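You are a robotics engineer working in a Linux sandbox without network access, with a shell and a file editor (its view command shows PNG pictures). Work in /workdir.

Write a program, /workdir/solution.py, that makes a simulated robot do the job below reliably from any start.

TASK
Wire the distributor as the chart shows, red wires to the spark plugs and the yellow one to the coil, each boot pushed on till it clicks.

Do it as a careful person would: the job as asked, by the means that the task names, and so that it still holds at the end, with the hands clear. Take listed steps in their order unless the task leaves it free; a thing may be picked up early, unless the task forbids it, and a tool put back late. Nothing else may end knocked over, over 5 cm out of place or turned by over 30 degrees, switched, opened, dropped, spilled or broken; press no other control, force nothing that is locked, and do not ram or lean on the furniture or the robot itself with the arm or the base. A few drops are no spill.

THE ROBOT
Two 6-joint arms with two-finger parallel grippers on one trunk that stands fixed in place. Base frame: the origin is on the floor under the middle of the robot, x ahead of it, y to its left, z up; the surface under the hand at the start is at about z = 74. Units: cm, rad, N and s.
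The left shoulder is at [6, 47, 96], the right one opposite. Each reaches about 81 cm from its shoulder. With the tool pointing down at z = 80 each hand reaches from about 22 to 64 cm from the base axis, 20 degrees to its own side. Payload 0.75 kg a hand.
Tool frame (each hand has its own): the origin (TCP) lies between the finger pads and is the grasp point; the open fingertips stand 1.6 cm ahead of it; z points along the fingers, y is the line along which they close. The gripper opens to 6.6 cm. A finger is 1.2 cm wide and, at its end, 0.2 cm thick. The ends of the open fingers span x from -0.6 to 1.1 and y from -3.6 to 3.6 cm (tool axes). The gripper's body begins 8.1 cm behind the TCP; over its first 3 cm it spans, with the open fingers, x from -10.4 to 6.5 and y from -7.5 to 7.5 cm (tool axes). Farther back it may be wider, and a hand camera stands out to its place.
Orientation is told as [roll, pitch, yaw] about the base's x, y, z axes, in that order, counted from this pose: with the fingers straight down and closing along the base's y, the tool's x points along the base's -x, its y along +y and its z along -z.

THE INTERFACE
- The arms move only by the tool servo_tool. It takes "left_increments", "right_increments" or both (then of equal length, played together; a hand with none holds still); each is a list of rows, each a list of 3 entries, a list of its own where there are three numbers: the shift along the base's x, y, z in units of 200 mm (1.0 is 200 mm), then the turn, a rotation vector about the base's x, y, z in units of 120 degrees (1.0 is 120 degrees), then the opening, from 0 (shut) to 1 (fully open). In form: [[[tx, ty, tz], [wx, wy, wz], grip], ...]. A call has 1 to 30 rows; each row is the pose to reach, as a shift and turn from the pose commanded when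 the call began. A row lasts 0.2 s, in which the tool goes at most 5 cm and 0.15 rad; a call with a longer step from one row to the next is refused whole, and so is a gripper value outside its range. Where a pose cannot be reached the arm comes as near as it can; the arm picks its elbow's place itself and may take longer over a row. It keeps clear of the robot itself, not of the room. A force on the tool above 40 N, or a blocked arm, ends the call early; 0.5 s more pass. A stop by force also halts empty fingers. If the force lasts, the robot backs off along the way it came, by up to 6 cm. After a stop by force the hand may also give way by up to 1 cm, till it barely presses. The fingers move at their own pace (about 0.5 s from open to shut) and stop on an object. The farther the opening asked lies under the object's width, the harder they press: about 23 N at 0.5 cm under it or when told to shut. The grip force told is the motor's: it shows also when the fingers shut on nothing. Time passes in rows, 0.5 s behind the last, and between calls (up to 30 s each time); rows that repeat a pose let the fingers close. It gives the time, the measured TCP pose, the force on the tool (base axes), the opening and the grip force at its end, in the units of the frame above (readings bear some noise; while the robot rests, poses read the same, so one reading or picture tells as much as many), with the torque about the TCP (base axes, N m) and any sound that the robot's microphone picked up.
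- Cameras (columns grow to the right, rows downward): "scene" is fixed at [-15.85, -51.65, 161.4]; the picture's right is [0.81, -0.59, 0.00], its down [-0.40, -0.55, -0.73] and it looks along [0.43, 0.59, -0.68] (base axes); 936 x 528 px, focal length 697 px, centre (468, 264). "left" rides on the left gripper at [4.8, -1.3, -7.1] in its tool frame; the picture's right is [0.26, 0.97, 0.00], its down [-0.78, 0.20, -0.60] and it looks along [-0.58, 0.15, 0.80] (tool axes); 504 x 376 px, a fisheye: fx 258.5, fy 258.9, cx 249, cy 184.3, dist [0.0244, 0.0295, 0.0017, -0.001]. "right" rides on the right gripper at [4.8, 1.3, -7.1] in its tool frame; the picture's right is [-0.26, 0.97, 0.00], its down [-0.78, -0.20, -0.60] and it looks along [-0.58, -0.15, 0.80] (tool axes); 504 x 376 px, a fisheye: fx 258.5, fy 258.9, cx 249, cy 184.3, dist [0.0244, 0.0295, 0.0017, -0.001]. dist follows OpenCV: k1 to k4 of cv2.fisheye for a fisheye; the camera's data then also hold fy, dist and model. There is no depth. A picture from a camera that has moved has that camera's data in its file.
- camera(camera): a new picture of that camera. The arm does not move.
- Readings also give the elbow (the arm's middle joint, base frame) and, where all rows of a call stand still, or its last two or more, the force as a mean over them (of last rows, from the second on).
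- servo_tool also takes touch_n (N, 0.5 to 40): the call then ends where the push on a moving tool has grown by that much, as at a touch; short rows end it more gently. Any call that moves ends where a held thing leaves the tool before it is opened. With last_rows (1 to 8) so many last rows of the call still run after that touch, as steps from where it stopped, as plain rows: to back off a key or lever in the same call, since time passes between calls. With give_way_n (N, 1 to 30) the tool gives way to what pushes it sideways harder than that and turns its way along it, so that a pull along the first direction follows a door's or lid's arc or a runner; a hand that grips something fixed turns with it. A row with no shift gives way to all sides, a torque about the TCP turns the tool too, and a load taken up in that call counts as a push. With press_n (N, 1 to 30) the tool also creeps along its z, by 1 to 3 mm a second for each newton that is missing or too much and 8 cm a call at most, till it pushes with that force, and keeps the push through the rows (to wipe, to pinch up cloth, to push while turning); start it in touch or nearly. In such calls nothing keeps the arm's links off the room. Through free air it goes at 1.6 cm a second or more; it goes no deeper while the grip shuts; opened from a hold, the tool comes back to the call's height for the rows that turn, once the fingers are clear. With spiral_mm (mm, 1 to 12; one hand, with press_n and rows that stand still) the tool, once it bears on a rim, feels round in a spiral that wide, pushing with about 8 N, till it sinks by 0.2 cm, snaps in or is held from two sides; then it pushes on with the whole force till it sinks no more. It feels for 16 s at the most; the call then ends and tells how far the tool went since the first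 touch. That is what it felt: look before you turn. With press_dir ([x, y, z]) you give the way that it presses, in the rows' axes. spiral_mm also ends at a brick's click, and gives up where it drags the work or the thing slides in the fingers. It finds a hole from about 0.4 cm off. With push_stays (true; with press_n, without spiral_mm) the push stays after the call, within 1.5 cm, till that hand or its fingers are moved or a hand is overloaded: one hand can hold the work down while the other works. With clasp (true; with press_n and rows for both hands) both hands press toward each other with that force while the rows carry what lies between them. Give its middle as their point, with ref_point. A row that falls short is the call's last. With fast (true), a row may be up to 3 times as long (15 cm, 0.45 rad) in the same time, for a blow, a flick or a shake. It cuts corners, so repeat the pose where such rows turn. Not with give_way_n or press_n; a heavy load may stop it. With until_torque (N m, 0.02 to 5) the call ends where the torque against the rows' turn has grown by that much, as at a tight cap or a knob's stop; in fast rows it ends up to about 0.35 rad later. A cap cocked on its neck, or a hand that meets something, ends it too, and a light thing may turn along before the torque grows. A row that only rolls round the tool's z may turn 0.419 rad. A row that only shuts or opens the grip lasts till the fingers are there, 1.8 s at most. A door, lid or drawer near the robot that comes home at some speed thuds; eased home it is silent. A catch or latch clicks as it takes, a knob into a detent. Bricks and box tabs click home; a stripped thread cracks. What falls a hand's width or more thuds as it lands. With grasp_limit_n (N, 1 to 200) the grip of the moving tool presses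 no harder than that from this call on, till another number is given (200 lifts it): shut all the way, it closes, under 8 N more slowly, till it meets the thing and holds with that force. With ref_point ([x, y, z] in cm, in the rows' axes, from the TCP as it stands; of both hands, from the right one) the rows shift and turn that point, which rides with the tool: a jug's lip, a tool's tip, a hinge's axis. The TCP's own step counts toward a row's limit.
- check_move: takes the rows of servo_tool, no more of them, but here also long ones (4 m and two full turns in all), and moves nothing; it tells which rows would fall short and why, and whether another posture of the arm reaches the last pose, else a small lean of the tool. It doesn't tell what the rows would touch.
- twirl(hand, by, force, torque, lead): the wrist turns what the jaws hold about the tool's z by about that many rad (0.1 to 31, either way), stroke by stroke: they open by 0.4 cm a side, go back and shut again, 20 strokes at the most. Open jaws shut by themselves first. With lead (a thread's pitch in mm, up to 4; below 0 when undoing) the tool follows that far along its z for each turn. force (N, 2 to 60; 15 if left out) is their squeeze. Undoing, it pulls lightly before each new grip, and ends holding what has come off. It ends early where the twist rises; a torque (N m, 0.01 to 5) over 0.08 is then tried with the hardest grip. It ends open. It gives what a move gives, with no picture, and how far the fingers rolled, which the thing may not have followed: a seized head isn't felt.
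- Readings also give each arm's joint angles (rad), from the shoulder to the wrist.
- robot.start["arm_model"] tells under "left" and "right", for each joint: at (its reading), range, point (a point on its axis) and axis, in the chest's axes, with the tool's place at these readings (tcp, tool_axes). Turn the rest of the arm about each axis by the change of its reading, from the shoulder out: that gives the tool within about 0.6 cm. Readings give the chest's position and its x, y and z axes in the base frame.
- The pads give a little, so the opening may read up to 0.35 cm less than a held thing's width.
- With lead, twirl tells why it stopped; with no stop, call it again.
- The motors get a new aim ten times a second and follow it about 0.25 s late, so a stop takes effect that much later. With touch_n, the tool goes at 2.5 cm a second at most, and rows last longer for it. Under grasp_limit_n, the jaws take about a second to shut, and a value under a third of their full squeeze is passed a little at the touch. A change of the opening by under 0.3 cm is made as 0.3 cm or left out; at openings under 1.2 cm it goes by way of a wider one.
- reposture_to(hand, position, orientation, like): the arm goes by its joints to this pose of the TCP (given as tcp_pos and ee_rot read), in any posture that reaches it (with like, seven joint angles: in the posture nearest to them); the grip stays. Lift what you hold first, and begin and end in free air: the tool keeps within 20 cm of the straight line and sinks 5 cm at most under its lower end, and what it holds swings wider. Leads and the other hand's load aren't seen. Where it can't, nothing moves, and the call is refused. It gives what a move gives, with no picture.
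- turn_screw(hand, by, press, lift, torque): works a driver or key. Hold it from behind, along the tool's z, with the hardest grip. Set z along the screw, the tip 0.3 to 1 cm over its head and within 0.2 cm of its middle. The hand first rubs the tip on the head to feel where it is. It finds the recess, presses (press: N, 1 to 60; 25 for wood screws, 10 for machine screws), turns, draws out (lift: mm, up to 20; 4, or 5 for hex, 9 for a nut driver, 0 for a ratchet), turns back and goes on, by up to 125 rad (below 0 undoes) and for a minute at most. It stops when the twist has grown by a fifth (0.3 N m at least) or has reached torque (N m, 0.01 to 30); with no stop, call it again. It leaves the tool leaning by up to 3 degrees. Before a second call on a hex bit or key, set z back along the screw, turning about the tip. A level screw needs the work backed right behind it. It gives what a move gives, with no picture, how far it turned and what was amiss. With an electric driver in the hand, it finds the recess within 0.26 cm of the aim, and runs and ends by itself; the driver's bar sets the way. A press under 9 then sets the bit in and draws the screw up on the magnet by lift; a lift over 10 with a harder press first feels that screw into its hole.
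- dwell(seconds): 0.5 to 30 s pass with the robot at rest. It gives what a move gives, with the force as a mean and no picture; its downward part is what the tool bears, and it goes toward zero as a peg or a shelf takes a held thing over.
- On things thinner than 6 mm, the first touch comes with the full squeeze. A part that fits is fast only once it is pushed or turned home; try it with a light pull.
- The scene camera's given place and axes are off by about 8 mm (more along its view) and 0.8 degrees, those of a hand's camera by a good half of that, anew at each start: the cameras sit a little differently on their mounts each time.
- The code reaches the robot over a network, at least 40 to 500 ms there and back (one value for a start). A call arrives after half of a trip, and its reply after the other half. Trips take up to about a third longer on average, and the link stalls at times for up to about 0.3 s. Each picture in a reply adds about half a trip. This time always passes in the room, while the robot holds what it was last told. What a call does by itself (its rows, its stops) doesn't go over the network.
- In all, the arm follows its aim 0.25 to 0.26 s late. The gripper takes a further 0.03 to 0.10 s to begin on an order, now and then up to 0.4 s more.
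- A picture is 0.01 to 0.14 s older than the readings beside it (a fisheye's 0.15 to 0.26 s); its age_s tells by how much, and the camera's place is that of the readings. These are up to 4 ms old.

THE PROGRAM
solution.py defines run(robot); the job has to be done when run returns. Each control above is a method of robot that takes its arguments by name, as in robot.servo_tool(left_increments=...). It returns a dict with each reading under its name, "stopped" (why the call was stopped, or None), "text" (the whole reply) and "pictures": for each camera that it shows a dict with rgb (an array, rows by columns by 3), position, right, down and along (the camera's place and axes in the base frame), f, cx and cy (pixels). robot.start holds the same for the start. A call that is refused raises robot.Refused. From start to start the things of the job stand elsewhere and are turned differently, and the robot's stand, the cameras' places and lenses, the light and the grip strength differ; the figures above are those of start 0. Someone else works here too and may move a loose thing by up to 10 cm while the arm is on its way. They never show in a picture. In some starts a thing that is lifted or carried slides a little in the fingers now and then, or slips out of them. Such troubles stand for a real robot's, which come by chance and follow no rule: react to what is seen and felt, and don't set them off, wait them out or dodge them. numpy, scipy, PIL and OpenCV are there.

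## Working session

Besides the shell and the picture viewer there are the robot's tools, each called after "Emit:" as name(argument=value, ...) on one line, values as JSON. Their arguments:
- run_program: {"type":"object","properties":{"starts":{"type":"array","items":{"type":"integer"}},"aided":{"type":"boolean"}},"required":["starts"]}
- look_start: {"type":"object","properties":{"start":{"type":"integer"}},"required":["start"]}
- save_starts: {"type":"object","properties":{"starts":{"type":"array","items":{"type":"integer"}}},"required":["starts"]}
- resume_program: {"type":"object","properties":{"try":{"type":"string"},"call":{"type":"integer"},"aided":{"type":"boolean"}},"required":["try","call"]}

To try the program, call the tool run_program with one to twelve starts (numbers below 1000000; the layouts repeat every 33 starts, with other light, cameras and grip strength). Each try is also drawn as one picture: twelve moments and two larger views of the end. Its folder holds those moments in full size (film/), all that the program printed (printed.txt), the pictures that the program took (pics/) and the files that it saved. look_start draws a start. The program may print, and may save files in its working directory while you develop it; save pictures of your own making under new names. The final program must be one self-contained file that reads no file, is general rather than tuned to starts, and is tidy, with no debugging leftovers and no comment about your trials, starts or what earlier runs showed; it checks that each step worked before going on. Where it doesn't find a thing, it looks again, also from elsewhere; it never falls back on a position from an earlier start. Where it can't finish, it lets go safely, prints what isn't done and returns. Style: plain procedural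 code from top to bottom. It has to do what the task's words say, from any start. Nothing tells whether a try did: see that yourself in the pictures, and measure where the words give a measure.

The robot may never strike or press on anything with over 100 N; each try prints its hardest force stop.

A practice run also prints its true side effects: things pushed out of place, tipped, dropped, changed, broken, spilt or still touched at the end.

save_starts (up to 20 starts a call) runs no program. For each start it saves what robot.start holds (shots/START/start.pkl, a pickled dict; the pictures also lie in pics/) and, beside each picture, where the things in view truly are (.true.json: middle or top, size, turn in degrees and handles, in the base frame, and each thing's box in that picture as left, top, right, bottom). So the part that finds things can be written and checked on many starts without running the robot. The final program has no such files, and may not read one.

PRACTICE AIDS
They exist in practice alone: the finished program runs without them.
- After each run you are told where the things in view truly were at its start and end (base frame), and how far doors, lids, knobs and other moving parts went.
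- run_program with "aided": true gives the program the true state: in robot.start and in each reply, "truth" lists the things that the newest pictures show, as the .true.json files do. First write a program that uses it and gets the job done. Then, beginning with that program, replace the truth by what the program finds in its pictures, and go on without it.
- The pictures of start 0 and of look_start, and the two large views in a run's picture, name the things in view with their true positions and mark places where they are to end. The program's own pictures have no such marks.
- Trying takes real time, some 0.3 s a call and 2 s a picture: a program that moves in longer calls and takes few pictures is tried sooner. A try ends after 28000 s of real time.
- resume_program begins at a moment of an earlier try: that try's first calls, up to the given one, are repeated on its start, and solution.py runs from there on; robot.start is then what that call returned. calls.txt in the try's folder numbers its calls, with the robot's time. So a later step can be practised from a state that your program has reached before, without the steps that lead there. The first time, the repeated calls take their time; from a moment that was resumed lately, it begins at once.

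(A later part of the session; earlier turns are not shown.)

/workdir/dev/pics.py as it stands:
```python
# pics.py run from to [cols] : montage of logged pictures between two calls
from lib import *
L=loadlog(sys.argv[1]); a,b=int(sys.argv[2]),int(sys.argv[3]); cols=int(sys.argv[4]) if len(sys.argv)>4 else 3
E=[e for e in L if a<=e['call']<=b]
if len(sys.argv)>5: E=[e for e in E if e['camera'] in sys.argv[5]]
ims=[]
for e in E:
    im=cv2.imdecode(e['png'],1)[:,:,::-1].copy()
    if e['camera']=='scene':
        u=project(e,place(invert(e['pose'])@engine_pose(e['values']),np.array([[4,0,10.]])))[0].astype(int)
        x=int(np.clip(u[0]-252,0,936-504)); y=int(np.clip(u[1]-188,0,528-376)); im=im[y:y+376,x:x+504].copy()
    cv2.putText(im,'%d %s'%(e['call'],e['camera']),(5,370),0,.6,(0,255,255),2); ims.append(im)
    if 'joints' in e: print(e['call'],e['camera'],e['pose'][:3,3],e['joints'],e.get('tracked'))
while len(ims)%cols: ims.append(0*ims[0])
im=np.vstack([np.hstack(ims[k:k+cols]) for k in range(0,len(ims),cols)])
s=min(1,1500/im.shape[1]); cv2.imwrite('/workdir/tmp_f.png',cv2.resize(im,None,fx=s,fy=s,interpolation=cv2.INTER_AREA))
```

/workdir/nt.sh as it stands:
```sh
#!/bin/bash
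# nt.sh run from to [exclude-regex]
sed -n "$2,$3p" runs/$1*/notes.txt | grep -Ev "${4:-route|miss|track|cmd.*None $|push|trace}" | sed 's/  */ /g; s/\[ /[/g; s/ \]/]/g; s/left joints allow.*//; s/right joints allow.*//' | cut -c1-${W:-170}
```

```bash
cd /workdir && cp -r src src_v3 && for s in 0 2 12 32; do echo "--- $s"; grep -n "===\|TEXT" runs/019_start$s/notes.txt | grep -v "heard: snap" | cut -c1-200 | sed 's/  */ /g'; tail -1 runs/019_start$s/notes.txt; done
```

```text
--- 0
110:=== step ['tower 3', 'plug 3'] call 34
190:=== result plug 3 True 
192:=== step ['tower 3'] call 66
253:=== result tower 3 True 
308:=== step ['tower 4', 'plug 4'] call 93
395:=== result tower 4 True 
397:=== step ['plug 4'] call 128
465:=== result plug 4 True 
523:=== step ['centre tower', 'coil'] call 157
550: TEXT 167 right joints allow a turn about the tool's z of: [5.585, -0.349] | stopped in row 7 (right hand): the held thing left the tool; the commanded pose is now the measured one
556:=== result coil False lost
558:=== step ['centre tower', 'coil'] call 171
630:=== result coil True 
632:=== step ['centre tower'] call 206
701:=== result centre tower True 
741:=== step ['tower 2', 'plug 2'] call 236
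840:=== result tower 2 True 
842:=== step ['plug 2'] call 275
902:=== result plug 2 True 
937:=== step ['tower 1', 'plug 1'] call 301
1078:=== result tower 1 True 
1080:=== step ['plug 1'] call 360
1146:=== result plug 1 True 
1159:=== check 0 {'plug 3': 1.0, 'tower 3': 0.86, 'plug 4': 1.0, 'tower 4': 0.82, 'coil': 1.0, 'centre tower': 0.86, 'plug 2': 1.0, 'tower 2': 1.0, 'tower 1': 1.0, 'plug 1': 0.62}
cpu 47.14390023 calls 395
--- 2
116:=== step ['tower 3', 'plug 3'] call 34
208:=== result tower 3 True 
210:=== step ['plug 3'] call 72
278:=== result plug 3 True 
339:=== step ['tower 4', 'plug 4'] call 100
432:=== result tower 4 True 
434:=== step ['plug 4'] call 136
436: TEXT 137 left joints allow a turn about the tool's z of: [1.047, -4.887] | stops so far: 1, the hardest at 40 N | stopped in row 5 (left hand): the force on the tool passed its limit at 40 N (t
446: TEXT 140 left joints allow a turn about the tool's z of: [1.222, -4.712] | stops so far: 2, the hardest at 40 N | stopped in row 4 (left hand): the force on the tool passed its limit at 40 N (t
454: TEXT 143 left joints allow a turn about the tool's z of: [1.222, -4.712] | stops so far: 3, the hardest at 40 N | stopped in row 4 (left hand): the force on the tool passed its limit at 40 N (t
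465: TEXT 147 left joints allow a turn about the tool's z of: [1.222, -4.712] | stops so far: 4, the hardest at 40 N | stopped in row 4 (left hand): the force on the tool passed its limit at 40 N (t
479: TEXT 149 left joints allow a turn about the tool's z of: [1.222, -4.712] | stops so far: 5, the hardest at 40 N | stopped in row 4 (left hand): the force on the tool passed its limit at 40 N (t
488:=== step ['plug 4'] call 151
490: TEXT 152 left joints allow a turn about the tool's z of: [1.396, -4.712] | stops so far: 6, the hardest at 40 N | stopped in row 4 (left hand): the force on the tool passed its limit at 40 N (t
498: TEXT 155 left joints allow a turn about the tool's z of: [1.396, -4.712] | stops so far: 7, the hardest at 40 N | stopped in row 4 (left hand): the force on the tool passed its limit at 40 N (t
501: TEXT 156 right joints allow a turn about the tool's z of: [4.538, -1.396] | heard: pop | stops so far: 7, the hardest at 40 N
512: TEXT 159 left joints allow a turn about the tool's z of: [1.571, -4.363] | stops so far: 8, the hardest at 40 N | stopped in row 6 (left hand): the force on the tool passed its limit at 40 N (t
542:=== check 1 {'tower 3': 1.0, 'plug 3': 0.0, 'tower 4': 1.0}
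543:=== step ['plug 3'] call 169
581:=== step ['plug 3'] call 181
626:=== step ['plug 3'] call 195
679:=== check 0 {'tower 3': 0.92, 'tower 4': 1.0}
680:=== step ['plug 3'] call 215
756:=== result plug 3 False 
758:=== step ['plug 3'] call 244
814: TEXT 265 left joints allow a turn about the tool's z of: [1.396, -4.712] | heard: pop | stops so far: 8, the hardest at 40 N
825:=== result plug 3 False 
838:=== check 1 {'tower 3': 0.0, 'tower 4': 1.0}
839:=== step ['plug 4'] call 276
911:=== result plug 4 True 
969:=== step ['tower 3', 'plug 3'] call 306
1003:=== step ['tower 3', 'plug 3'] call 314
1027:=== step ['tower 3', 'plug 3'] call 319
1119:=== step ['centre tower', 'coil'] call 325
1198:=== result coil True 
1200:=== step ['centre tower'] call 360
1278:=== result centre tower True 
1322:=== step ['tower 2', 'plug 2'] call 393
1358:=== step ['tower 2', 'plug 2'] call 401
1437:=== result plug 2 True 
1439:=== step ['tower 2'] call 432
1493:=== check 0 {'plug 4': 1.0, 'tower 4': 0.88, 'coil': 1.0, 'centre tower': 1.0, 'plug 2': 1.0}
1494:=== step ['tower 2'] call 452
1546:=== check 0 {'plug 4': 1.0, 'tower 4': 0.88, 'coil': 1.0, 'centre tower': 1.0, 'plug 2': 1.0}
1547:=== step ['tower 2'] call 471
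1599:=== check 0 {'plug 4': 1.0, 'tower 4': 0.88, 'coil': 1.0, 'centre tower': 1.0, 'plug 2': 1.0}
1600:=== step ['tower 2'] call 490
1652:=== check 0 {'plug 4': 1.0, 'tower 4': 0.88, 'coil': 1.0, 'centre tower': 1.0, 'plug 2': 1.0}
1690:=== step ['tower 1', 'plug 1'] call 509
1802:=== result tower 1 True 
1804:=== step ['plug 1'] call 552
1875:=== result plug 1 True 
cpu 80.11027939499999 calls 587
--- 12
118:=== step ['tower 3', 'plug 3'] call 34
205:=== result tower 3 True 
207:=== step ['plug 3'] call 68
271:=== result plug 3 True 
331:=== step ['tower 4', 'plug 4'] call 94
415:=== result tower 4 True 
417:=== step ['plug 4'] call 128
467:=== check 0 {'tower 3': 1.0, 'plug 3': 1.0, 'tower 4': 1.0}
468:=== step ['plug 4'] call 148
527:=== result plug 4 True 
586:=== step ['centre tower', 'coil'] call 173
653:=== result centre tower True 
655:=== step ['coil'] call 205
726:=== result coil True 
767:=== step ['tower 2', 'plug 2'] call 236
840:=== result tower 2 True 
842:=== step ['plug 2'] call 267
887:=== check 0 {'tower 3': 0.71, 'plug 3': 1.0, 'tower 4': 0.8, 'plug 4': 1.0, 'coil': 1.0, 'centre tower': 0.57, 'tower 2': 1.0}
888:=== step ['plug 2'] call 287
935:=== check 0 {'tower 3': 0.71, 'plug 3': 1.0, 'tower 4': 0.73, 'plug 4': 1.0, 'coil': 1.0, 'centre tower': 0.57, 'tower 2': 1.0}
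936:=== step ['plug 2'] call 307
983:=== check 0 {'tower 3': 0.71, 'plug 3': 1.0, 'tower 4': 0.8, 'plug 4': 1.0, 'coil': 1.0, 'centre tower': 0.43, 'tower 2': 1.0}
984:=== step ['plug 2'] call 327
1031:=== check 0 {'tower 3': 0.86, 'plug 3': 1.0, 'tower 4': 0.8, 'plug 4': 1.0, 'coil': 1.0, 'centre tower': 0.57, 'tower 2': 1.0}
1070:=== step ['tower 1', 'plug 1'] call 347
1146:=== result tower 1 True 
1148:=== step ['plug 1'] call 380
1211:=== result plug 1 True 
cpu 50.780459021 calls 408
--- 32
127:=== step ['tower 3', 'plug 3'] call 37
224:=== result tower 3 True 
226:=== step ['plug 3'] call 73
288:=== result plug 3 True 
348:=== step ['tower 4', 'plug 4'] call 100
525:=== result plug 4 True 
527:=== step ['tower 4'] call 172
603:=== result tower 4 True 
659:=== step ['centre tower', 'coil'] call 204
734:=== result centre tower True 
736:=== step ['coil'] call 238
804:=== result coil True 
848:=== step ['tower 2', 'plug 2'] call 268
934:=== result tower 2 True 
936:=== step ['plug 2'] call 304
980:=== check 0 {'tower 3': 1.0, 'plug 3': 1.0, 'tower 4': 0.5, 'plug 4': 1.0, 'coil': 1.0, 'centre tower': 0.83, 'tower 2': 1.0}
981:=== step ['plug 2'] call 324
1044:=== result plug 2 True 
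1084:=== step ['tower 1', 'plug 1'] call 353
1185:=== result tower 1 True 
1187:=== step ['plug 1'] call 398
1209:=== step ['plug 1'] call 405
1267:=== result plug 1 True 
1280:=== check 0 {'tower 3': 1.0, 'plug 3': 1.0, 'tower 4': 0.75, 'plug 4': 1.0, 'coil': 1.0, 'centre tower': 0.71, 'tower 2': 1.0, 'plug 2': 1.0, 'plug 1': 1.0, 'tower 1': 0.91}
cpu 54.953830448000005 calls 438
```

View /workdir/runs/019_start0/film.png

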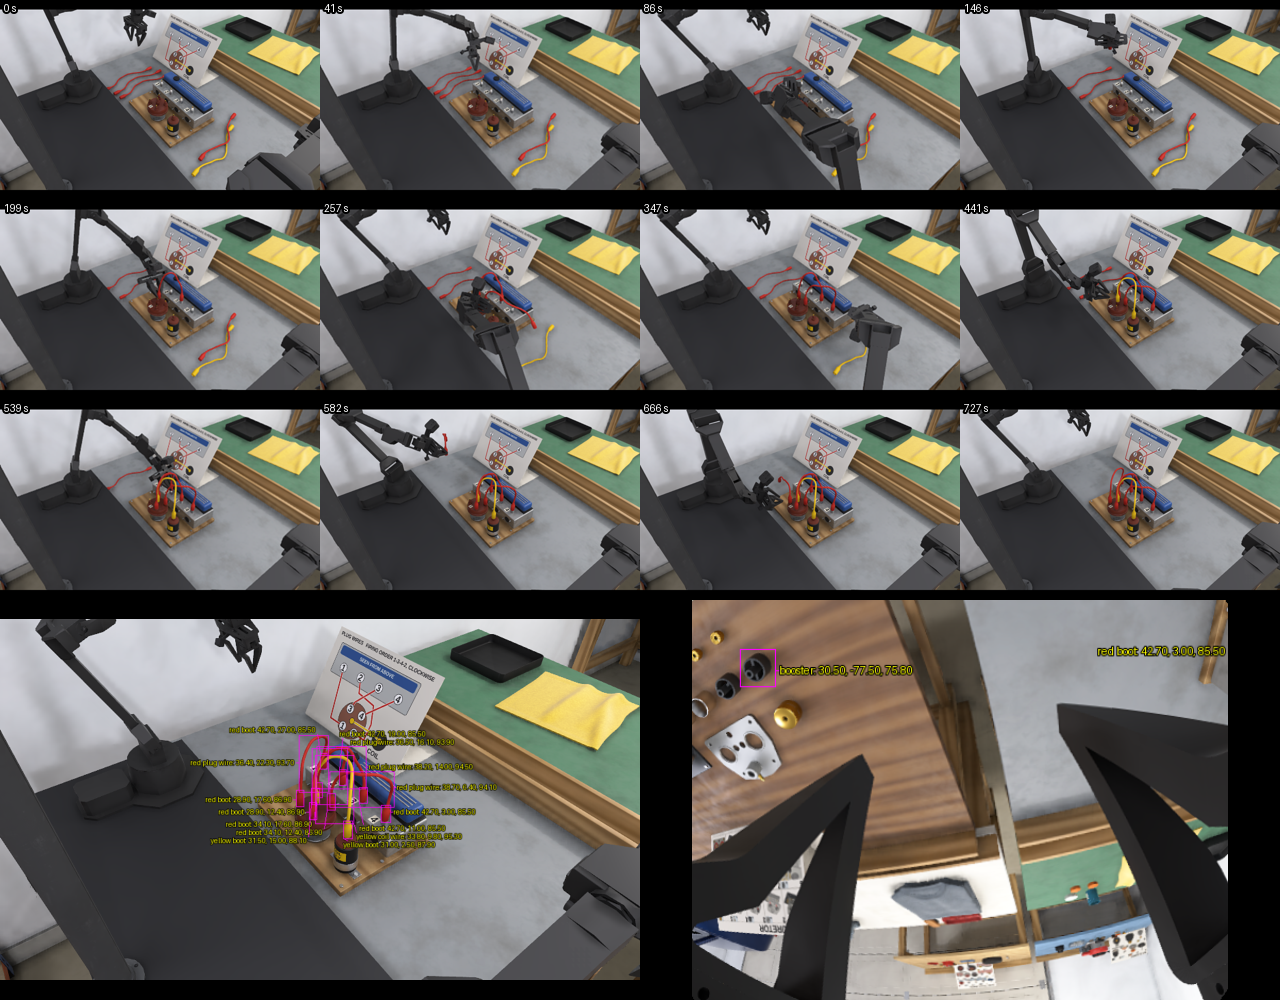

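```bash
cd /workdir && ./nt.sh 019_start2 395 445 "miss|track|cmd.*None $|push|trace"; echo; ./nt.sh 019_start12 415 530 "miss|track|cmd.*None $|push|trace|route|off|over|held"; echo; ./nt.sh 019_start12 840 890 "miss|track|cmd.*None $|push|trace|route|off|over|held"
```

```text
 route [0 10 1] cost 75 cable lack 1.1
 held mouth [1.15 0.03 1.84] axis [-0.73 -0. -0.69] fit 0.55 w 1.66 world [38.82 6.59 91.5 -0. -0.01 1.] TRUE [38.8, 7.1, 91.4] y125 t2
 over [-0.17 -0.29 4.59] lean [0. -0.01]
 held mouth [1.27 0.02 1.68] axis [-0.8 0.01 -0.59] fit 0.58 w 1.66 world [39.04 6.79 89.55 -0.1 -0.08 0.99] TRUE [39.1, 7.3, 89.5] y126 t2
 over [0.12 -0.06 2.67] lean [-0. 0.]
 held mouth [1.2 0.03 1.79] axis [-0.75 -0. -0.66] fit 0.58 w 1.66 world [38.99 6.85 88.5 -0.03 -0.02 1.] TRUE [39.0, 7.3, 88.5] y126 t2
 over [0.02 -0.03 1.61] lean [-0. 0.]
 TEXT 131 
 cmd left 1 t 307.8 F [2.4, 0.3, 19.4] w 1.66 None snap
 held mouth [0.87 0.04 1.92] axis [-0.25 -0.01 -0.97] fit 0.44 w 1.66 world [39.83 7.35 86.83 0.46 0.28 0.84] TRUE [39.1, 7.4, 87.0] y126 t1
=== result tower 4 True 
=== step ['plug 4'] call 136
 route [0 0 0] cost 72 cable lack 0.1
 TEXT 137 
 cmd left 30 t 316.1 F [-17.9, 7.1, -0.2] w 6.41 stopped in row 5 (left hand): the force on the tool passed its limit at 40 N (the readings are from after the stop); the 
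 route [0 0 0] cost 40 cable lack 0.0
 option [52.53 -11.98 78.83 -0.07 0.99 0.12] doubt 101.4 fit 0.99 bow [-1.1 -0.05 -0.32] TRUE [52.5, -12.2, 79.5] y-53 t27
 option [33.36 -11.79 75.05 0.96 -0.08 0.25] doubt 116.6 fit 0.93 bow [0.08 -0.89 -0.32] TRUE [33.5, -11.3, 74.9] y-85 t90
 option [62.42 -10.1 76.16 -0.96 -0.2 0.2] doubt 110.5 fit 0.99 bow [0.06 -0.89 -0.32] TRUE [63.2, -8.7, 74.9] y-85 t90
 route [0 0 1] cost 66 cable lack 0.0

=== result tower 4 True 
=== step ['plug 4'] call 128
 option [49.43 -18.01 78.66 -0.31 0.95 -0.] doubt 101.1 fit 0.98 bow [-0.97 -0.32 -0.32] TRUE [49.5, -19.0, 79.8] y141 t27
 option [58.48 33.66 72.73 -0.99 0.03 0.1] doubt 172.6 fit 0.93 bow [-0. 0.91 -0.32] TRUE [57.2, 34.2, 74.9] y-92 t90
 option [50.1 -18.19 79.16 0.35 0.93 0.14] doubt 102.1 fit 0.99 bow [-1.04 0.45 -0.32] TRUE [49.5, -19.0, 79.8] y141 t27
 option [55.41 46.72 74.84 -0.99 -0.15 0.07] doubt 285.6 fit 0.97 bow [-0.15 0.94 -0.32] TRUE [56.0, 46.5, 74.9] y-83 t90
 option [55.64 34.78 76.1 -0.99 0.05 0.16] doubt 170.6 fit 0.94 bow [0.01 0.89 -0.32] TRUE [57.2, 34.2, 74.9] y-92 t90
=== check 0 {'tower 3': 1.0, 'plug 3': 1.0, 'tower 4': 1.0}
=== step ['plug 4'] call 148
 option [49.66 -18.92 80.05 -0.14 0.31 0.94] doubt 0.0 fit 0.96 bow [-0. -0. -1.] TRUE [49.5, -19.0, 79.8] y141 t27
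 plan left [49.66 -18.92 80.05 -0.14 0.31 0.94] cost 307.9 slant 40 depth 1.0 skew 0 aside 0.0 roll 150 gap -2.44
 plan right [49.66 -18.92 80.05 -0.14 0.31 0.94] cost 1.0 slant 47 depth 0.3 skew 0 aside 0.0 roll 30 gap 3.79
 plan right [49.66 -18.92 80.05 -0.14 0.31 0.94] cost 1.0 slant 47 depth 0.3 skew 0 aside 0.0 roll 30 gap 3.79
 again [49.6 -18.81 79.85 -0.18 0.35 0.91] surprise 0.5 fit 0.96 lying 329.8 TRUE [49.5, -19.0, 79.8] y141 t27
 plan right [49.6 -18.81 79.85 -0.18 0.35 0.91] cost 1.0 slant 47 depth 0.3 skew 0 aside 0.0 roll 30 gap 3.56
 again [49.62 -18.81 79.83 -0.19 0.34 0.92] surprise 0.1 fit 0.95 lying 481.2 TRUE [49.5, -19.0, 79.8] y141 t27
 seat plug 4 spin 110 cost 0.6 [0.54 0.57 1.56 1.17 0.72 -1.67] cable 0.4
 TEXT 168 
 cmd right 1 t 355.1 F [-0.3, -1.5, 17.6] w 1.65 None snap
=== result plug 4 True 
 plan left [59.43 5.33 81.99 -0.5 0. 0.87] cost 287.5 slant 40 depth 1.0 skew 0 aside 0.0 roll 290 gap -2.83
 plan right [59.43 5.33 81.99 -0.5 0. 0.87] cost 338.0 slant 40 depth 1.0 skew 0 aside 0.0 roll 90 gap -3.40

=== result tower 2 True 
=== step ['plug 2'] call 267
 option [37.95 24.77 78.29 0.02 -0.9 0.44] doubt 102.3 fit 0.93 bow [-1.14 -0.07 -0.32] TRUE [38.0, 26.1, 80.3] y60 t29
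 option [27.04 43.34 73.49 0.99 0.13 0.02] doubt 236.1 fit 0.99 bow [-0.14 0.99 -0.32] TRUE [26.4, 42.6, 74.9] y-83 t90
=== check 0 {'tower 3': 0.71, 'plug 3': 1.0, 'tower 4': 0.8, 'plug 4': 1.0, 'coil': 1.0, 'centre tower': 0.57, 'tower 2': 1.0}
=== step ['plug 2'] call 287
```

```bash
cd /workdir/dev && python pics.py 019_start2 126 141 4
```

```text
126 left [45.71 12.16 89.92] [-0.64  0.91  0.91 -0.63  1.69  2.04] True
133 left [45.81 12.25 88.31] [-0.64  0.94  0.92 -0.64  1.67  2.06] True
139 right [ 46.36 -33.31 106.45] [ 0.32  0.28  1.39  0.36  1.45 -1.41] True
```

```bash
cd /workdir && ls runs/019_start2/pics | sed -n 50,75p; sed -n 120,142p runs/019_start2/calls.txt | cut -c1-150; cat dev/pics.py
```

```text
092_scene.png
097_right.json
097_right.png
099_right.json
099_right.png
102_right.json
102_right.png
105_right.json
105_right.png
107_right.json
107_right.png
109_right.json
109_right.png
111_right.json
111_right.png
120_right.json
120_right.png
123_scene.json
123_scene.png
125_right.json
125_right.png
127_right.json
127_right.png
131_left.json
131_left.png
133_left.json
120 290.8 s camera
121 296.2 s servo_tool
122 296.5 s camera
123 298.8 s servo_tool
124 299.0 s camera
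125 301.1 s servo_tool
126 301.3 s camera
127 303.6 s servo_tool
128 304.5 s servo_tool
129 305.7 s servo_tool
130 306.9 s servo_tool
131 307.8 s servo_tool
132 309.4 s servo_tool
133 309.6 s camera
134 311.3 s servo_tool
135 313.8 s servo_tool
136 314.1 s camera
137 316.1 s servo_tool
138 321.4 s servo_tool
139 321.7 s camera
140 323.6 s servo_tool
141 326.4 s servo_tool
142 326.6 s camera
# pics.py run from to [cols] : montage of logged pictures between two calls
from lib import *
L=loadlog(sys.argv[1]); a,b=int(sys.argv[2]),int(sys.argv[3]); cols=int(sys.argv[4]) if len(sys.argv)>4 else 3
E=[e for e in L if a<=e['call']<=b]
if len(sys.argv)>5: E=[e for e in E if e['camera'] in sys.argv[5]]
ims=[]
for e in E:
    im=cv2.imdecode(e['png'],1)[:,:,::-1].copy()
    if e['camera']=='scene':
        u=project(e,place(invert(e['pose'])@engine_pose(e['values']),np.array([[4,0,10.]])))[0].astype(int)
        x=int(np.clip(u[0]-252,0,936-504)); y=int(np.clip(u[1]-188,0,528-376)); im=im[y:y+376,x:x+504].copy()
    cv2.putText(im,'%d %s'%(e['call'],e['camera']),(5,370),0,.6,(0,255,255),2); ims.append(im)
    if 'joints' in e: print(e['call'],e['camera'],e['pose'][:3,3],e['joints'],e.get('tracked'))
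while len(ims)%cols: ims.append(0*ims[0])
im=np.vstack([np.hstack(ims[k:k+cols]) for k in range(0,len(ims),cols)])
s=min(1,1500/im.shape[1]); cv2.imwrite('/workdir/tmp_f.png',cv2.resize(im,None,fx=s,fy=s,interpolation=cv2.INTER_AREA))
```

```bash
cd /workdir/dev && python pics.py 019_start2 118 156 3 >/dev/null
```

```text
(no output)
```

View /workdir/tmp_f.png

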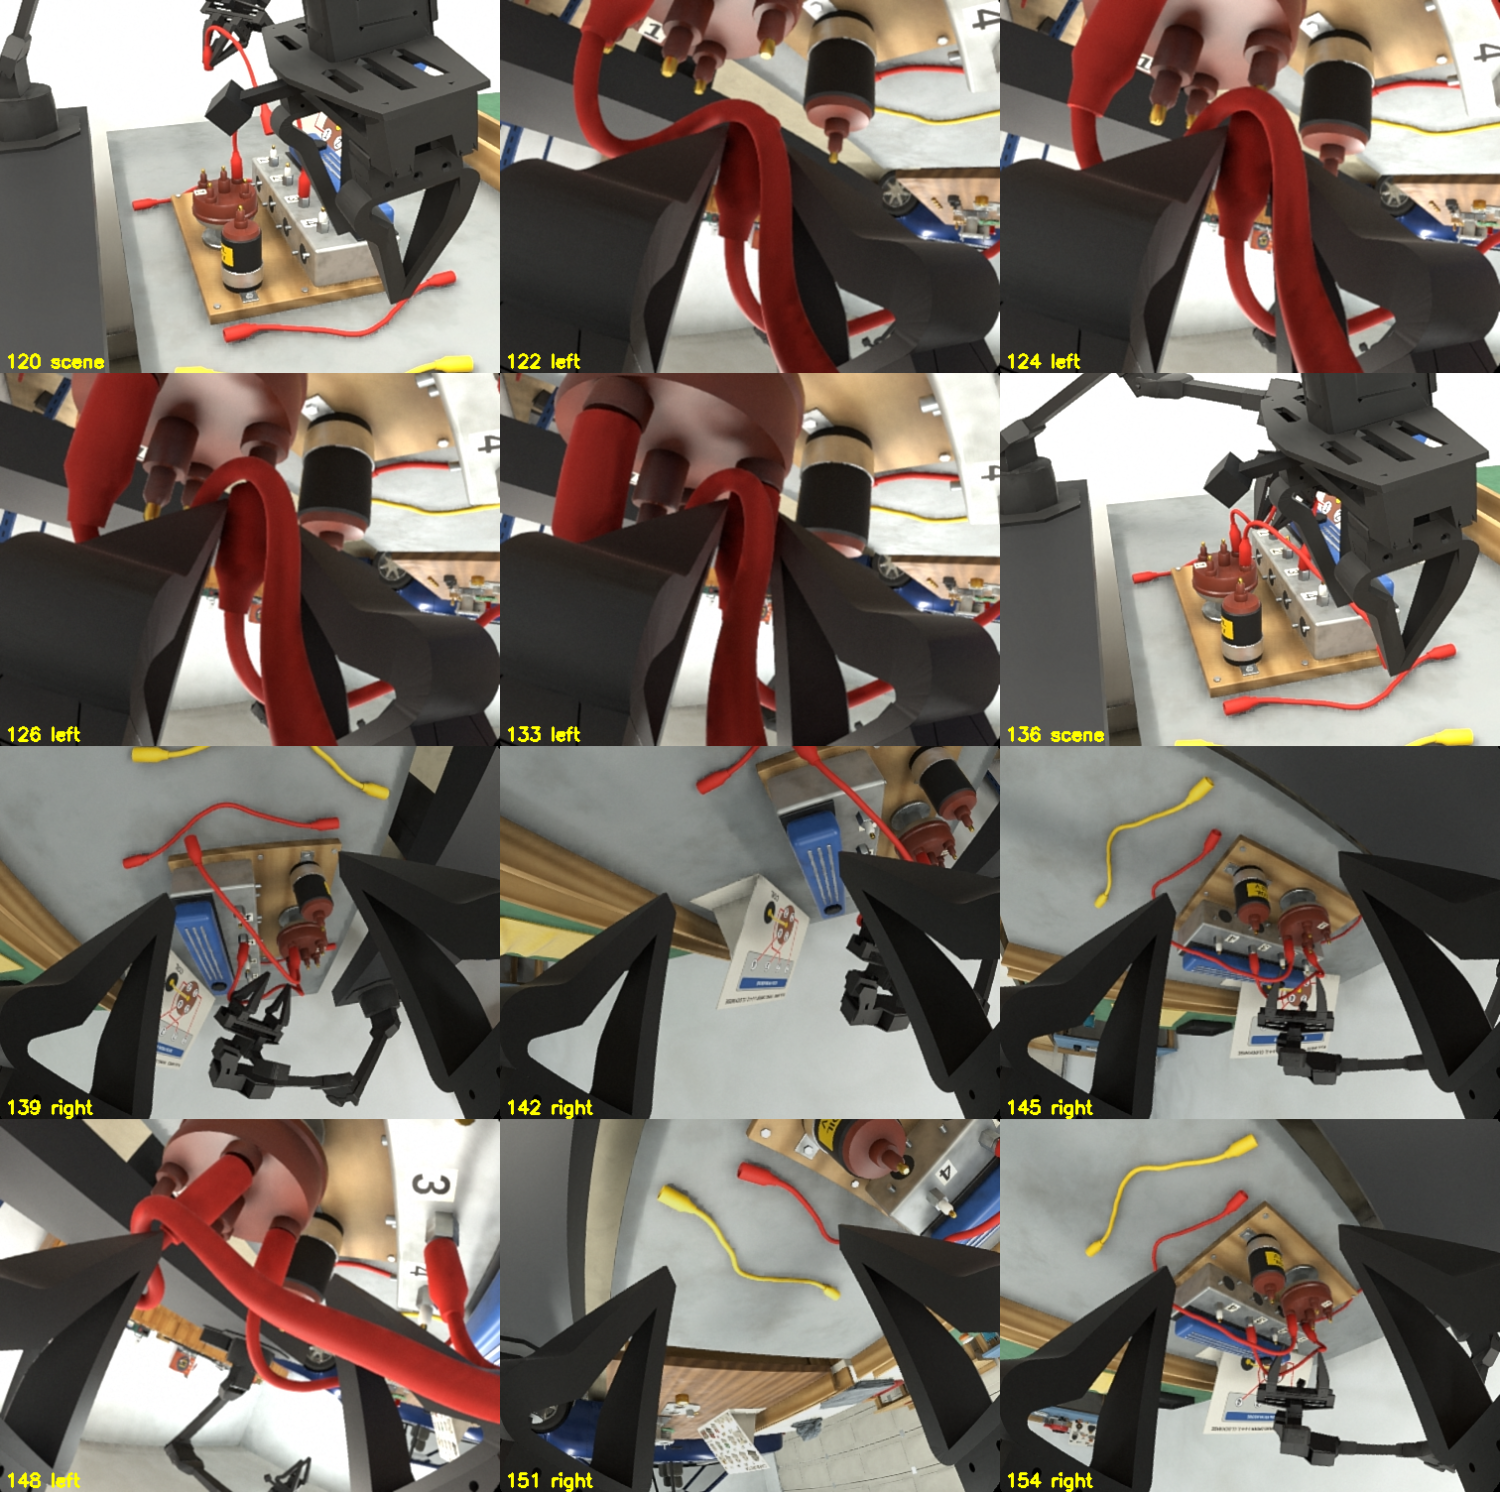

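```bash
cd /workdir && ./nt.sh 019_start2 339 375 "miss|track|cmd.*None $|push|trace|route|off|over|held"; echo ...; ./nt.sh 019_start2 543 830 "miss|track|cmd.*None $|push|trace|route|off|over|held|doubt [0-9][0-9][0-9]"; cd dev; python pics.py 019_start2 165 400 3 scene >/dev/null
```

```text
=== step ['tower 4', 'plug 4'] call 100
 option [33.37 -11.62 74.67 1. 0.08 0.] doubt 2.1 fit 0.94 bow [0.08 -1. -0.32] TRUE [33.5, -11.3, 74.9] y-85 t90
 plan left [33.37 -11.62 74.67 1. 0.08 0.] cost 425.7 slant 63 depth 1.0 skew 27 aside 0.0 roll 330 gap -4.28
 plan left [33.37 -11.62 74.67 1. 0.08 0.] cost 466.2 slant 63 depth 1.0 skew 27 aside 0.0 roll 320 gap -4.41
 plan right [33.37 -11.62 74.67 1. 0.08 0.] cost 21.4 slant 55 depth 1.0 skew -27 aside 0.0 roll 290 gap 0.09
 plan right [33.37 -11.62 74.67 1. 0.08 0.] cost 35.3 slant 55 depth 1.0 skew -27 aside 0.0 roll 290 gap 0.09
 option [33.54 -12.03 75.35 0.95 -0.14 0.27] doubt 2.2 fit 0.99 bow [0.06 -0.92 -0.32] TRUE [33.5, -11.3, 74.9] y-85 t90
 plan left [33.54 -12.03 75.35 0.95 -0.14 0.27] cost 435.5 slant 63 depth 1.0 skew 27 aside 0.0 roll 330 gap -4.32
 plan left [33.54 -12.03 75.35 0.95 -0.14 0.27] cost 465.7 slant 63 depth 1.0 skew 27 aside 0.0 roll 330 gap -4.32
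 plan right [33.54 -12.03 75.35 0.95 -0.14 0.27] cost 20.8 slant 55 depth 1.0 skew -27 aside 0.0 roll 290 gap 0.13
 plan right [33.54 -12.03 75.35 0.95 -0.14 0.27] cost 29.2 slant 47 depth 1.0 skew -27 aside 0.0 roll 290 gap 0.10
 option [27.8 41.87 74.78 0.99 0.04 0.12] doubt 3.2 fit 0.98 bow [-0.04 0.95 -0.32] TRUE [28.0, 42.4, 74.9] y-87 t90
 plan left [27.8 41.87 74.78 0.99 0.04 0.12] cost 13.6 slant 47 depth 1.0 skew 0 aside 0.0 roll 70 gap 0.08
 plan left [27.8 41.87 74.78 0.99 0.04 0.12] cost 34.3 slant 47 depth 1.0 skew 0 aside 0.0 roll 70 gap 0.08
 option [57.19 43.27 75.66 -0.99 -0.06 0.13] doubt 3.4 fit 0.97 bow [-0.05 0.94 -0.32] TRUE [57.8, 43.8, 74.9] y-87 t90
 plan left [57.19 43.27 75.66 -0.99 -0.06 0.13] cost 18.2 slant 55 depth 1.0 skew 27 aside 0.0 roll 290 gap 0.10
 plan left [57.19 43.27 75.66 -0.99 -0.06 0.13] cost 25.4 slant 47 depth 1.0 skew 14 aside 0.0 roll 290 gap 0.08
 option [55.78 28.94 72.55 -0.92 0.06 0.38] doubt 1.9 fit 0.87 bow [-0.07 0.85 -0.32] TRUE [55.4, 30.3, 74.9] y-85 t90
 plan left [55.78 28.94 72.55 -0.92 0.06 0.38] cost 44.2 slant 47 depth 1.0 skew -27 aside 0.0 roll 280 gap -0.22
 plan left [55.78 28.94 72.55 -0.92 0.06 0.38] cost 54.2 slant 47 depth 1.0 skew -27 aside 0.0 roll 280 gap -0.22
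 plan left [27.8 41.87 74.78 0.99 0.04 0.12] cost 13.6 slant 47 depth 1.0 skew 0 aside 0.0 roll 70 gap 0.08
...
=== step ['plug 3'] call 169
 option [40.49 23.29 81.96 0.53 0.34 0.78] doubt 9.9 fit 0.96 bow [-0. -0. -1.] TRUE [41.0, 22.9, 80.7] y-32 t73
 plan left [40.49 23.29 81.96 0.53 0.34 0.78] cost 6.4 slant 40 depth 1.0 skew 0 aside 0.0 roll 10 gap 3.05
 plan left [40.49 23.29 81.96 0.53 0.34 0.78] cost 6.4 slant 40 depth 1.0 skew 0 aside 0.0 roll 10 gap 3.05
 again [40.98 22.48 80.82 0.87 -0.04 0.41] surprise 11.4 fit 0.87 lying 244.8 TRUE [41.0, 22.9, 80.7] y-32 t73
 plan left [40.98 22.48 80.82 0.87 -0.04 0.41] cost 9.0 slant 47 depth 1.0 skew 0 aside 0.0 roll 0 gap 0.81
 again [41. 22.85 80.85 0.92 -0.05 0.38] surprise 2.9 fit 0.96 lying 277.9 TRUE [41.0, 23.3, 80.7] y-5 t72
 moved? [(array([39.21, 23.36, 80.84, 0.97, -0.04, 0.31]), 58), (array([39.24, 23.36, 80.81, 0.98, -0.04, 0.29]), 58)] TRUE [39.0, 23.8, 80.7] y-21 t86
 plan left [38.96 23.43 80.82 0.99 -0.02 0.16] cost 68.1 slant 55 depth 1.0 skew 0 aside 0.0 roll 80 gap -0.43
=== step ['plug 3'] call 181
 option [51.76 34.95 82.03 -0.76 0.3 0.57] doubt 11.2 fit 0.65 bow [-0. -0. -1.] TRUE [55.3, 30.3, 74.9] y-85 t90
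 plan left [51.76 34.95 82.03 -0.76 0.3 0.57] cost 12.6 slant 40 depth 1.0 skew 0 aside 0.0 roll 220 gap 0.44
 option [43.86 23.43 81.92 0.79 0.2 0.57] doubt 9.7 fit 0.97 bow [-0. -0. -1.] TRUE [43.8, 24.5, 82.4] y-11 t77
 plan left [43.86 23.43 81.92 0.79 0.2 0.57] cost 6.7 slant 40 depth 1.0 skew 0 aside 0.0 roll 10 gap 0.27
 option [43.77 24.1 82.31 0.96 -0.27 0.03] doubt 6.6 fit 0.92 bow [-0. -0. -1.] TRUE [43.8, 24.5, 82.4] y-11 t77
 plan left [43.77 24.1 82.31 0.96 -0.27 0.03] cost 121.0 slant 55 depth 1.0 skew 0 aside 0.0 roll 0 gap -1.04
 plan left [43.86 23.43 81.92 0.79 0.2 0.57] cost 6.6 slant 40 depth 1.0 skew 0 aside 0.0 roll 10 gap 0.28
 again [43.78 24.09 82.47 0.91 -0.27 0.24] surprise 5.8 fit 0.93 lying 422.8 TRUE [43.8, 24.5, 82.4] y-11 t77
 plan left [43.78 24.09 82.47 0.91 -0.27 0.24] cost 13.0 slant 55 depth 1.0 skew 0 aside 0.0 roll 350 gap 0.74
 again [43.92 24.43 82.75 0.9 -0.34 0.2] surprise 5.2 fit 0.94 lying 484.4 TRUE [44.0, 24.9, 82.7] y14 t80
 moved? [(array([42.9 , 25.24, 82.28, 0.92, -0.38, 0.15]), 31), (array([42.89, 25.23, 82.3 , 0.91, -0.38, 0.17]), 30)] TRUE [42.8, 25.8, 82.0] y44 t88
 plan left [42.75 25.36 82.2 0.91 -0.39 0.15] cost 18.5 slant 55 depth 1.0 skew 0 aside 0.0 roll 10 gap 0.21
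 moved? [(array([45.49, 24.31, 82.96, 0.82, -0.45, 0.31]), 151), (array([45.61, 24.28, 83.07, 0.84, -0.49, 0.14]), 170)] TRUE [46.0, 24.5, 82.9] y-10 t82
=== step ['plug 3'] call 195
 option [45.89 23.95 82.8 0.81 0.14 0.57] doubt 24.8 fit 0.87 bow [-0. -0. -1.] TRUE [46.0, 24.5, 82.9] y-10 t82
 plan left [45.89 23.95 82.8 0.81 0.14 0.57] cost 26.9 slant 55 depth 1.0 skew 0 aside 0.0 roll 0 gap -0.07
 option [45.66 24.14 82.4 0.85 -0.5 0.13] doubt 20.8 fit 0.96 bow [-0. -0. -1.] TRUE [46.0, 24.5, 82.9] y-10 t82
 plan left [45.66 24.14 82.4 0.85 -0.5 0.13] cost 52.8 slant 55 depth 1.0 skew 0 aside 0.0 roll 0 gap -0.30
 option [55.29 31.27 69.97 -0.32 -0.38 0.87] doubt 27.3 fit 0.79 bow [-0. -0. -1.] TRUE [55.3, 30.3, 74.9] y-85 t90
 plan left [55.29 31.27 69.97 -0.32 -0.38 0.87] cost 466.5 slant 40 depth 1.0 skew 0 aside 0.0 roll 0 gap -5.25
=== check 0 {'tower 3': 0.92, 'tower 4': 1.0}
=== step ['plug 3'] call 215
 option [45.95 24.09 82.93 0.85 0.07 0.53] doubt 24.4 fit 0.88 bow [-0. -0. -1.] TRUE [46.0, 24.5, 82.9] y-10 t82
 plan left [45.95 24.09 82.93 0.85 0.07 0.53] cost 20.5 slant 55 depth 1.0 skew 0 aside 0.0 roll 0 gap 0.01
 option [45.37 24.18 81.85 0.85 -0.52 0.06] doubt 20.6 fit 0.95 bow [-0. -0. -1.] TRUE [46.0, 24.5, 82.9] y-10 t82
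 plan left [45.37 24.18 81.85 0.85 -0.52 0.06] cost 155.4 slant 55 depth 1.0 skew 0 aside 0.0 roll 10 gap -1.28
 option [55.1 31.21 69.82 -0.44 -0.45 0.78] doubt 27.5 fit 0.85 bow [-0. -0. -1.] TRUE [55.3, 30.3, 74.9] y-85 t90
 plan left [55.1 31.21 69.82 -0.44 -0.45 0.78] cost 469.3 slant 40 depth 1.0 skew 0 aside 0.0 roll 0 gap -5.26
 plan left [45.95 24.09 82.93 0.85 0.07 0.53] cost 19.4 slant 55 depth 1.0 skew 0 aside 0.0 roll 0 gap 0.02
 again [45.99 24.09 83.02 0.82 -0.48 0.17] surprise 10.2 fit 0.87 lying 511.2 TRUE [46.0, 24.5, 82.9] y-10 t82
 plan left [45.99 24.09 83.02 0.82 -0.48 0.17] cost 14.3 slant 55 depth 1.0 skew 0 aside 0.0 roll 0 gap 0.32
 again [46.01 24.1 82.97 0.82 -0.49 0.19] surprise 0.4 fit 0.87 lying 496.4 TRUE [46.0, 24.5, 82.9] y-10 t82
 again [45.86 24.34 82.93 0.82 -0.53 0.18] surprise 1.9 fit 0.86 lying 603.7 TRUE [45.8, 24.9, 82.8] y6 t86
 again [45.79 24.42 82.9 0.83 -0.54 0.16] surprise 0.4 fit 0.90 lying 601.3 TRUE [45.8, 24.9, 82.8] y15 t87
 seat plug 3 spin 260 cost 62.6 [-0.51 0.74 1.37 -1.19 1.08 1.97] cable 3.4
=== result plug 3 False 
=== step ['plug 3'] call 244
 option [45.59 24.13 82.67 0.87 -0.26 0.41] doubt 22.2 fit 0.97 bow [-0. -0. -1.] TRUE [45.7, 24.7, 82.8] y-5 t82
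 plan left [45.59 24.13 82.67 0.87 -0.26 0.41] cost 37.0 slant 47 depth 1.0 skew 0 aside 0.0 roll 0 gap -0.15
 option [55.29 30.7 77.95 -0.67 0.14 0.73] doubt 6.2 fit 0.90 bow [-0. -0. -1.] TRUE [55.3, 30.3, 74.9] y-85 t90
 plan left [55.29 30.7 77.95 -0.67 0.14 0.73] cost 34.9 slant 40 depth 1.0 skew 0 aside 0.0 roll 260 gap 0.96
 option [45.93 24.76 83.41 0.91 -0.12 0.4] doubt 23.2 fit 0.96 bow [-0. -0. -1.] TRUE [45.7, 24.7, 82.8] y-5 t82
 plan left [45.93 24.76 83.41 0.91 -0.12 0.4] cost 9.6 slant 47 depth 1.0 skew 0 aside 0.0 roll 10 gap 0.41
 plan left [45.93 24.76 83.41 0.91 -0.12 0.4] cost 9.7 slant 47 depth 1.0 skew 0 aside 0.0 roll 10 gap 0.41
 again [45.72 24.23 82.91 0.83 -0.47 0.17] surprise 5.5 fit 0.94 lying 464.6 TRUE [45.7, 24.7, 82.8] y-5 t82
 plan left [45.72 24.23 82.91 0.83 -0.47 0.17] cost 22.8 slant 55 depth 1.0 skew 0 aside 0.0 roll 0 gap 0.21
 again [45.71 24.25 82.94 0.83 -0.49 0.18] surprise 0.4 fit 0.93 lying 487.8 TRUE [45.7, 24.7, 82.8] y-5 t82
 again [45.68 24.48 82.87 0.83 -0.53 0.16] surprise 1.7 fit 0.91 lying 590.3 TRUE [45.6, 25.0, 82.8] y14 t86
 again [45.5 24.67 82.82 0.83 -0.54 0.13] surprise 1.3 fit 0.90 lying 588.7 TRUE [45.5, 25.2, 82.7] y33 t88
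 seat plug 3 spin 260 cost 33.4 [-0.51 0.73 1.36 -1.14 1.06 1.94] cable 3.5
 TEXT 265 
=== result plug 3 False 
```

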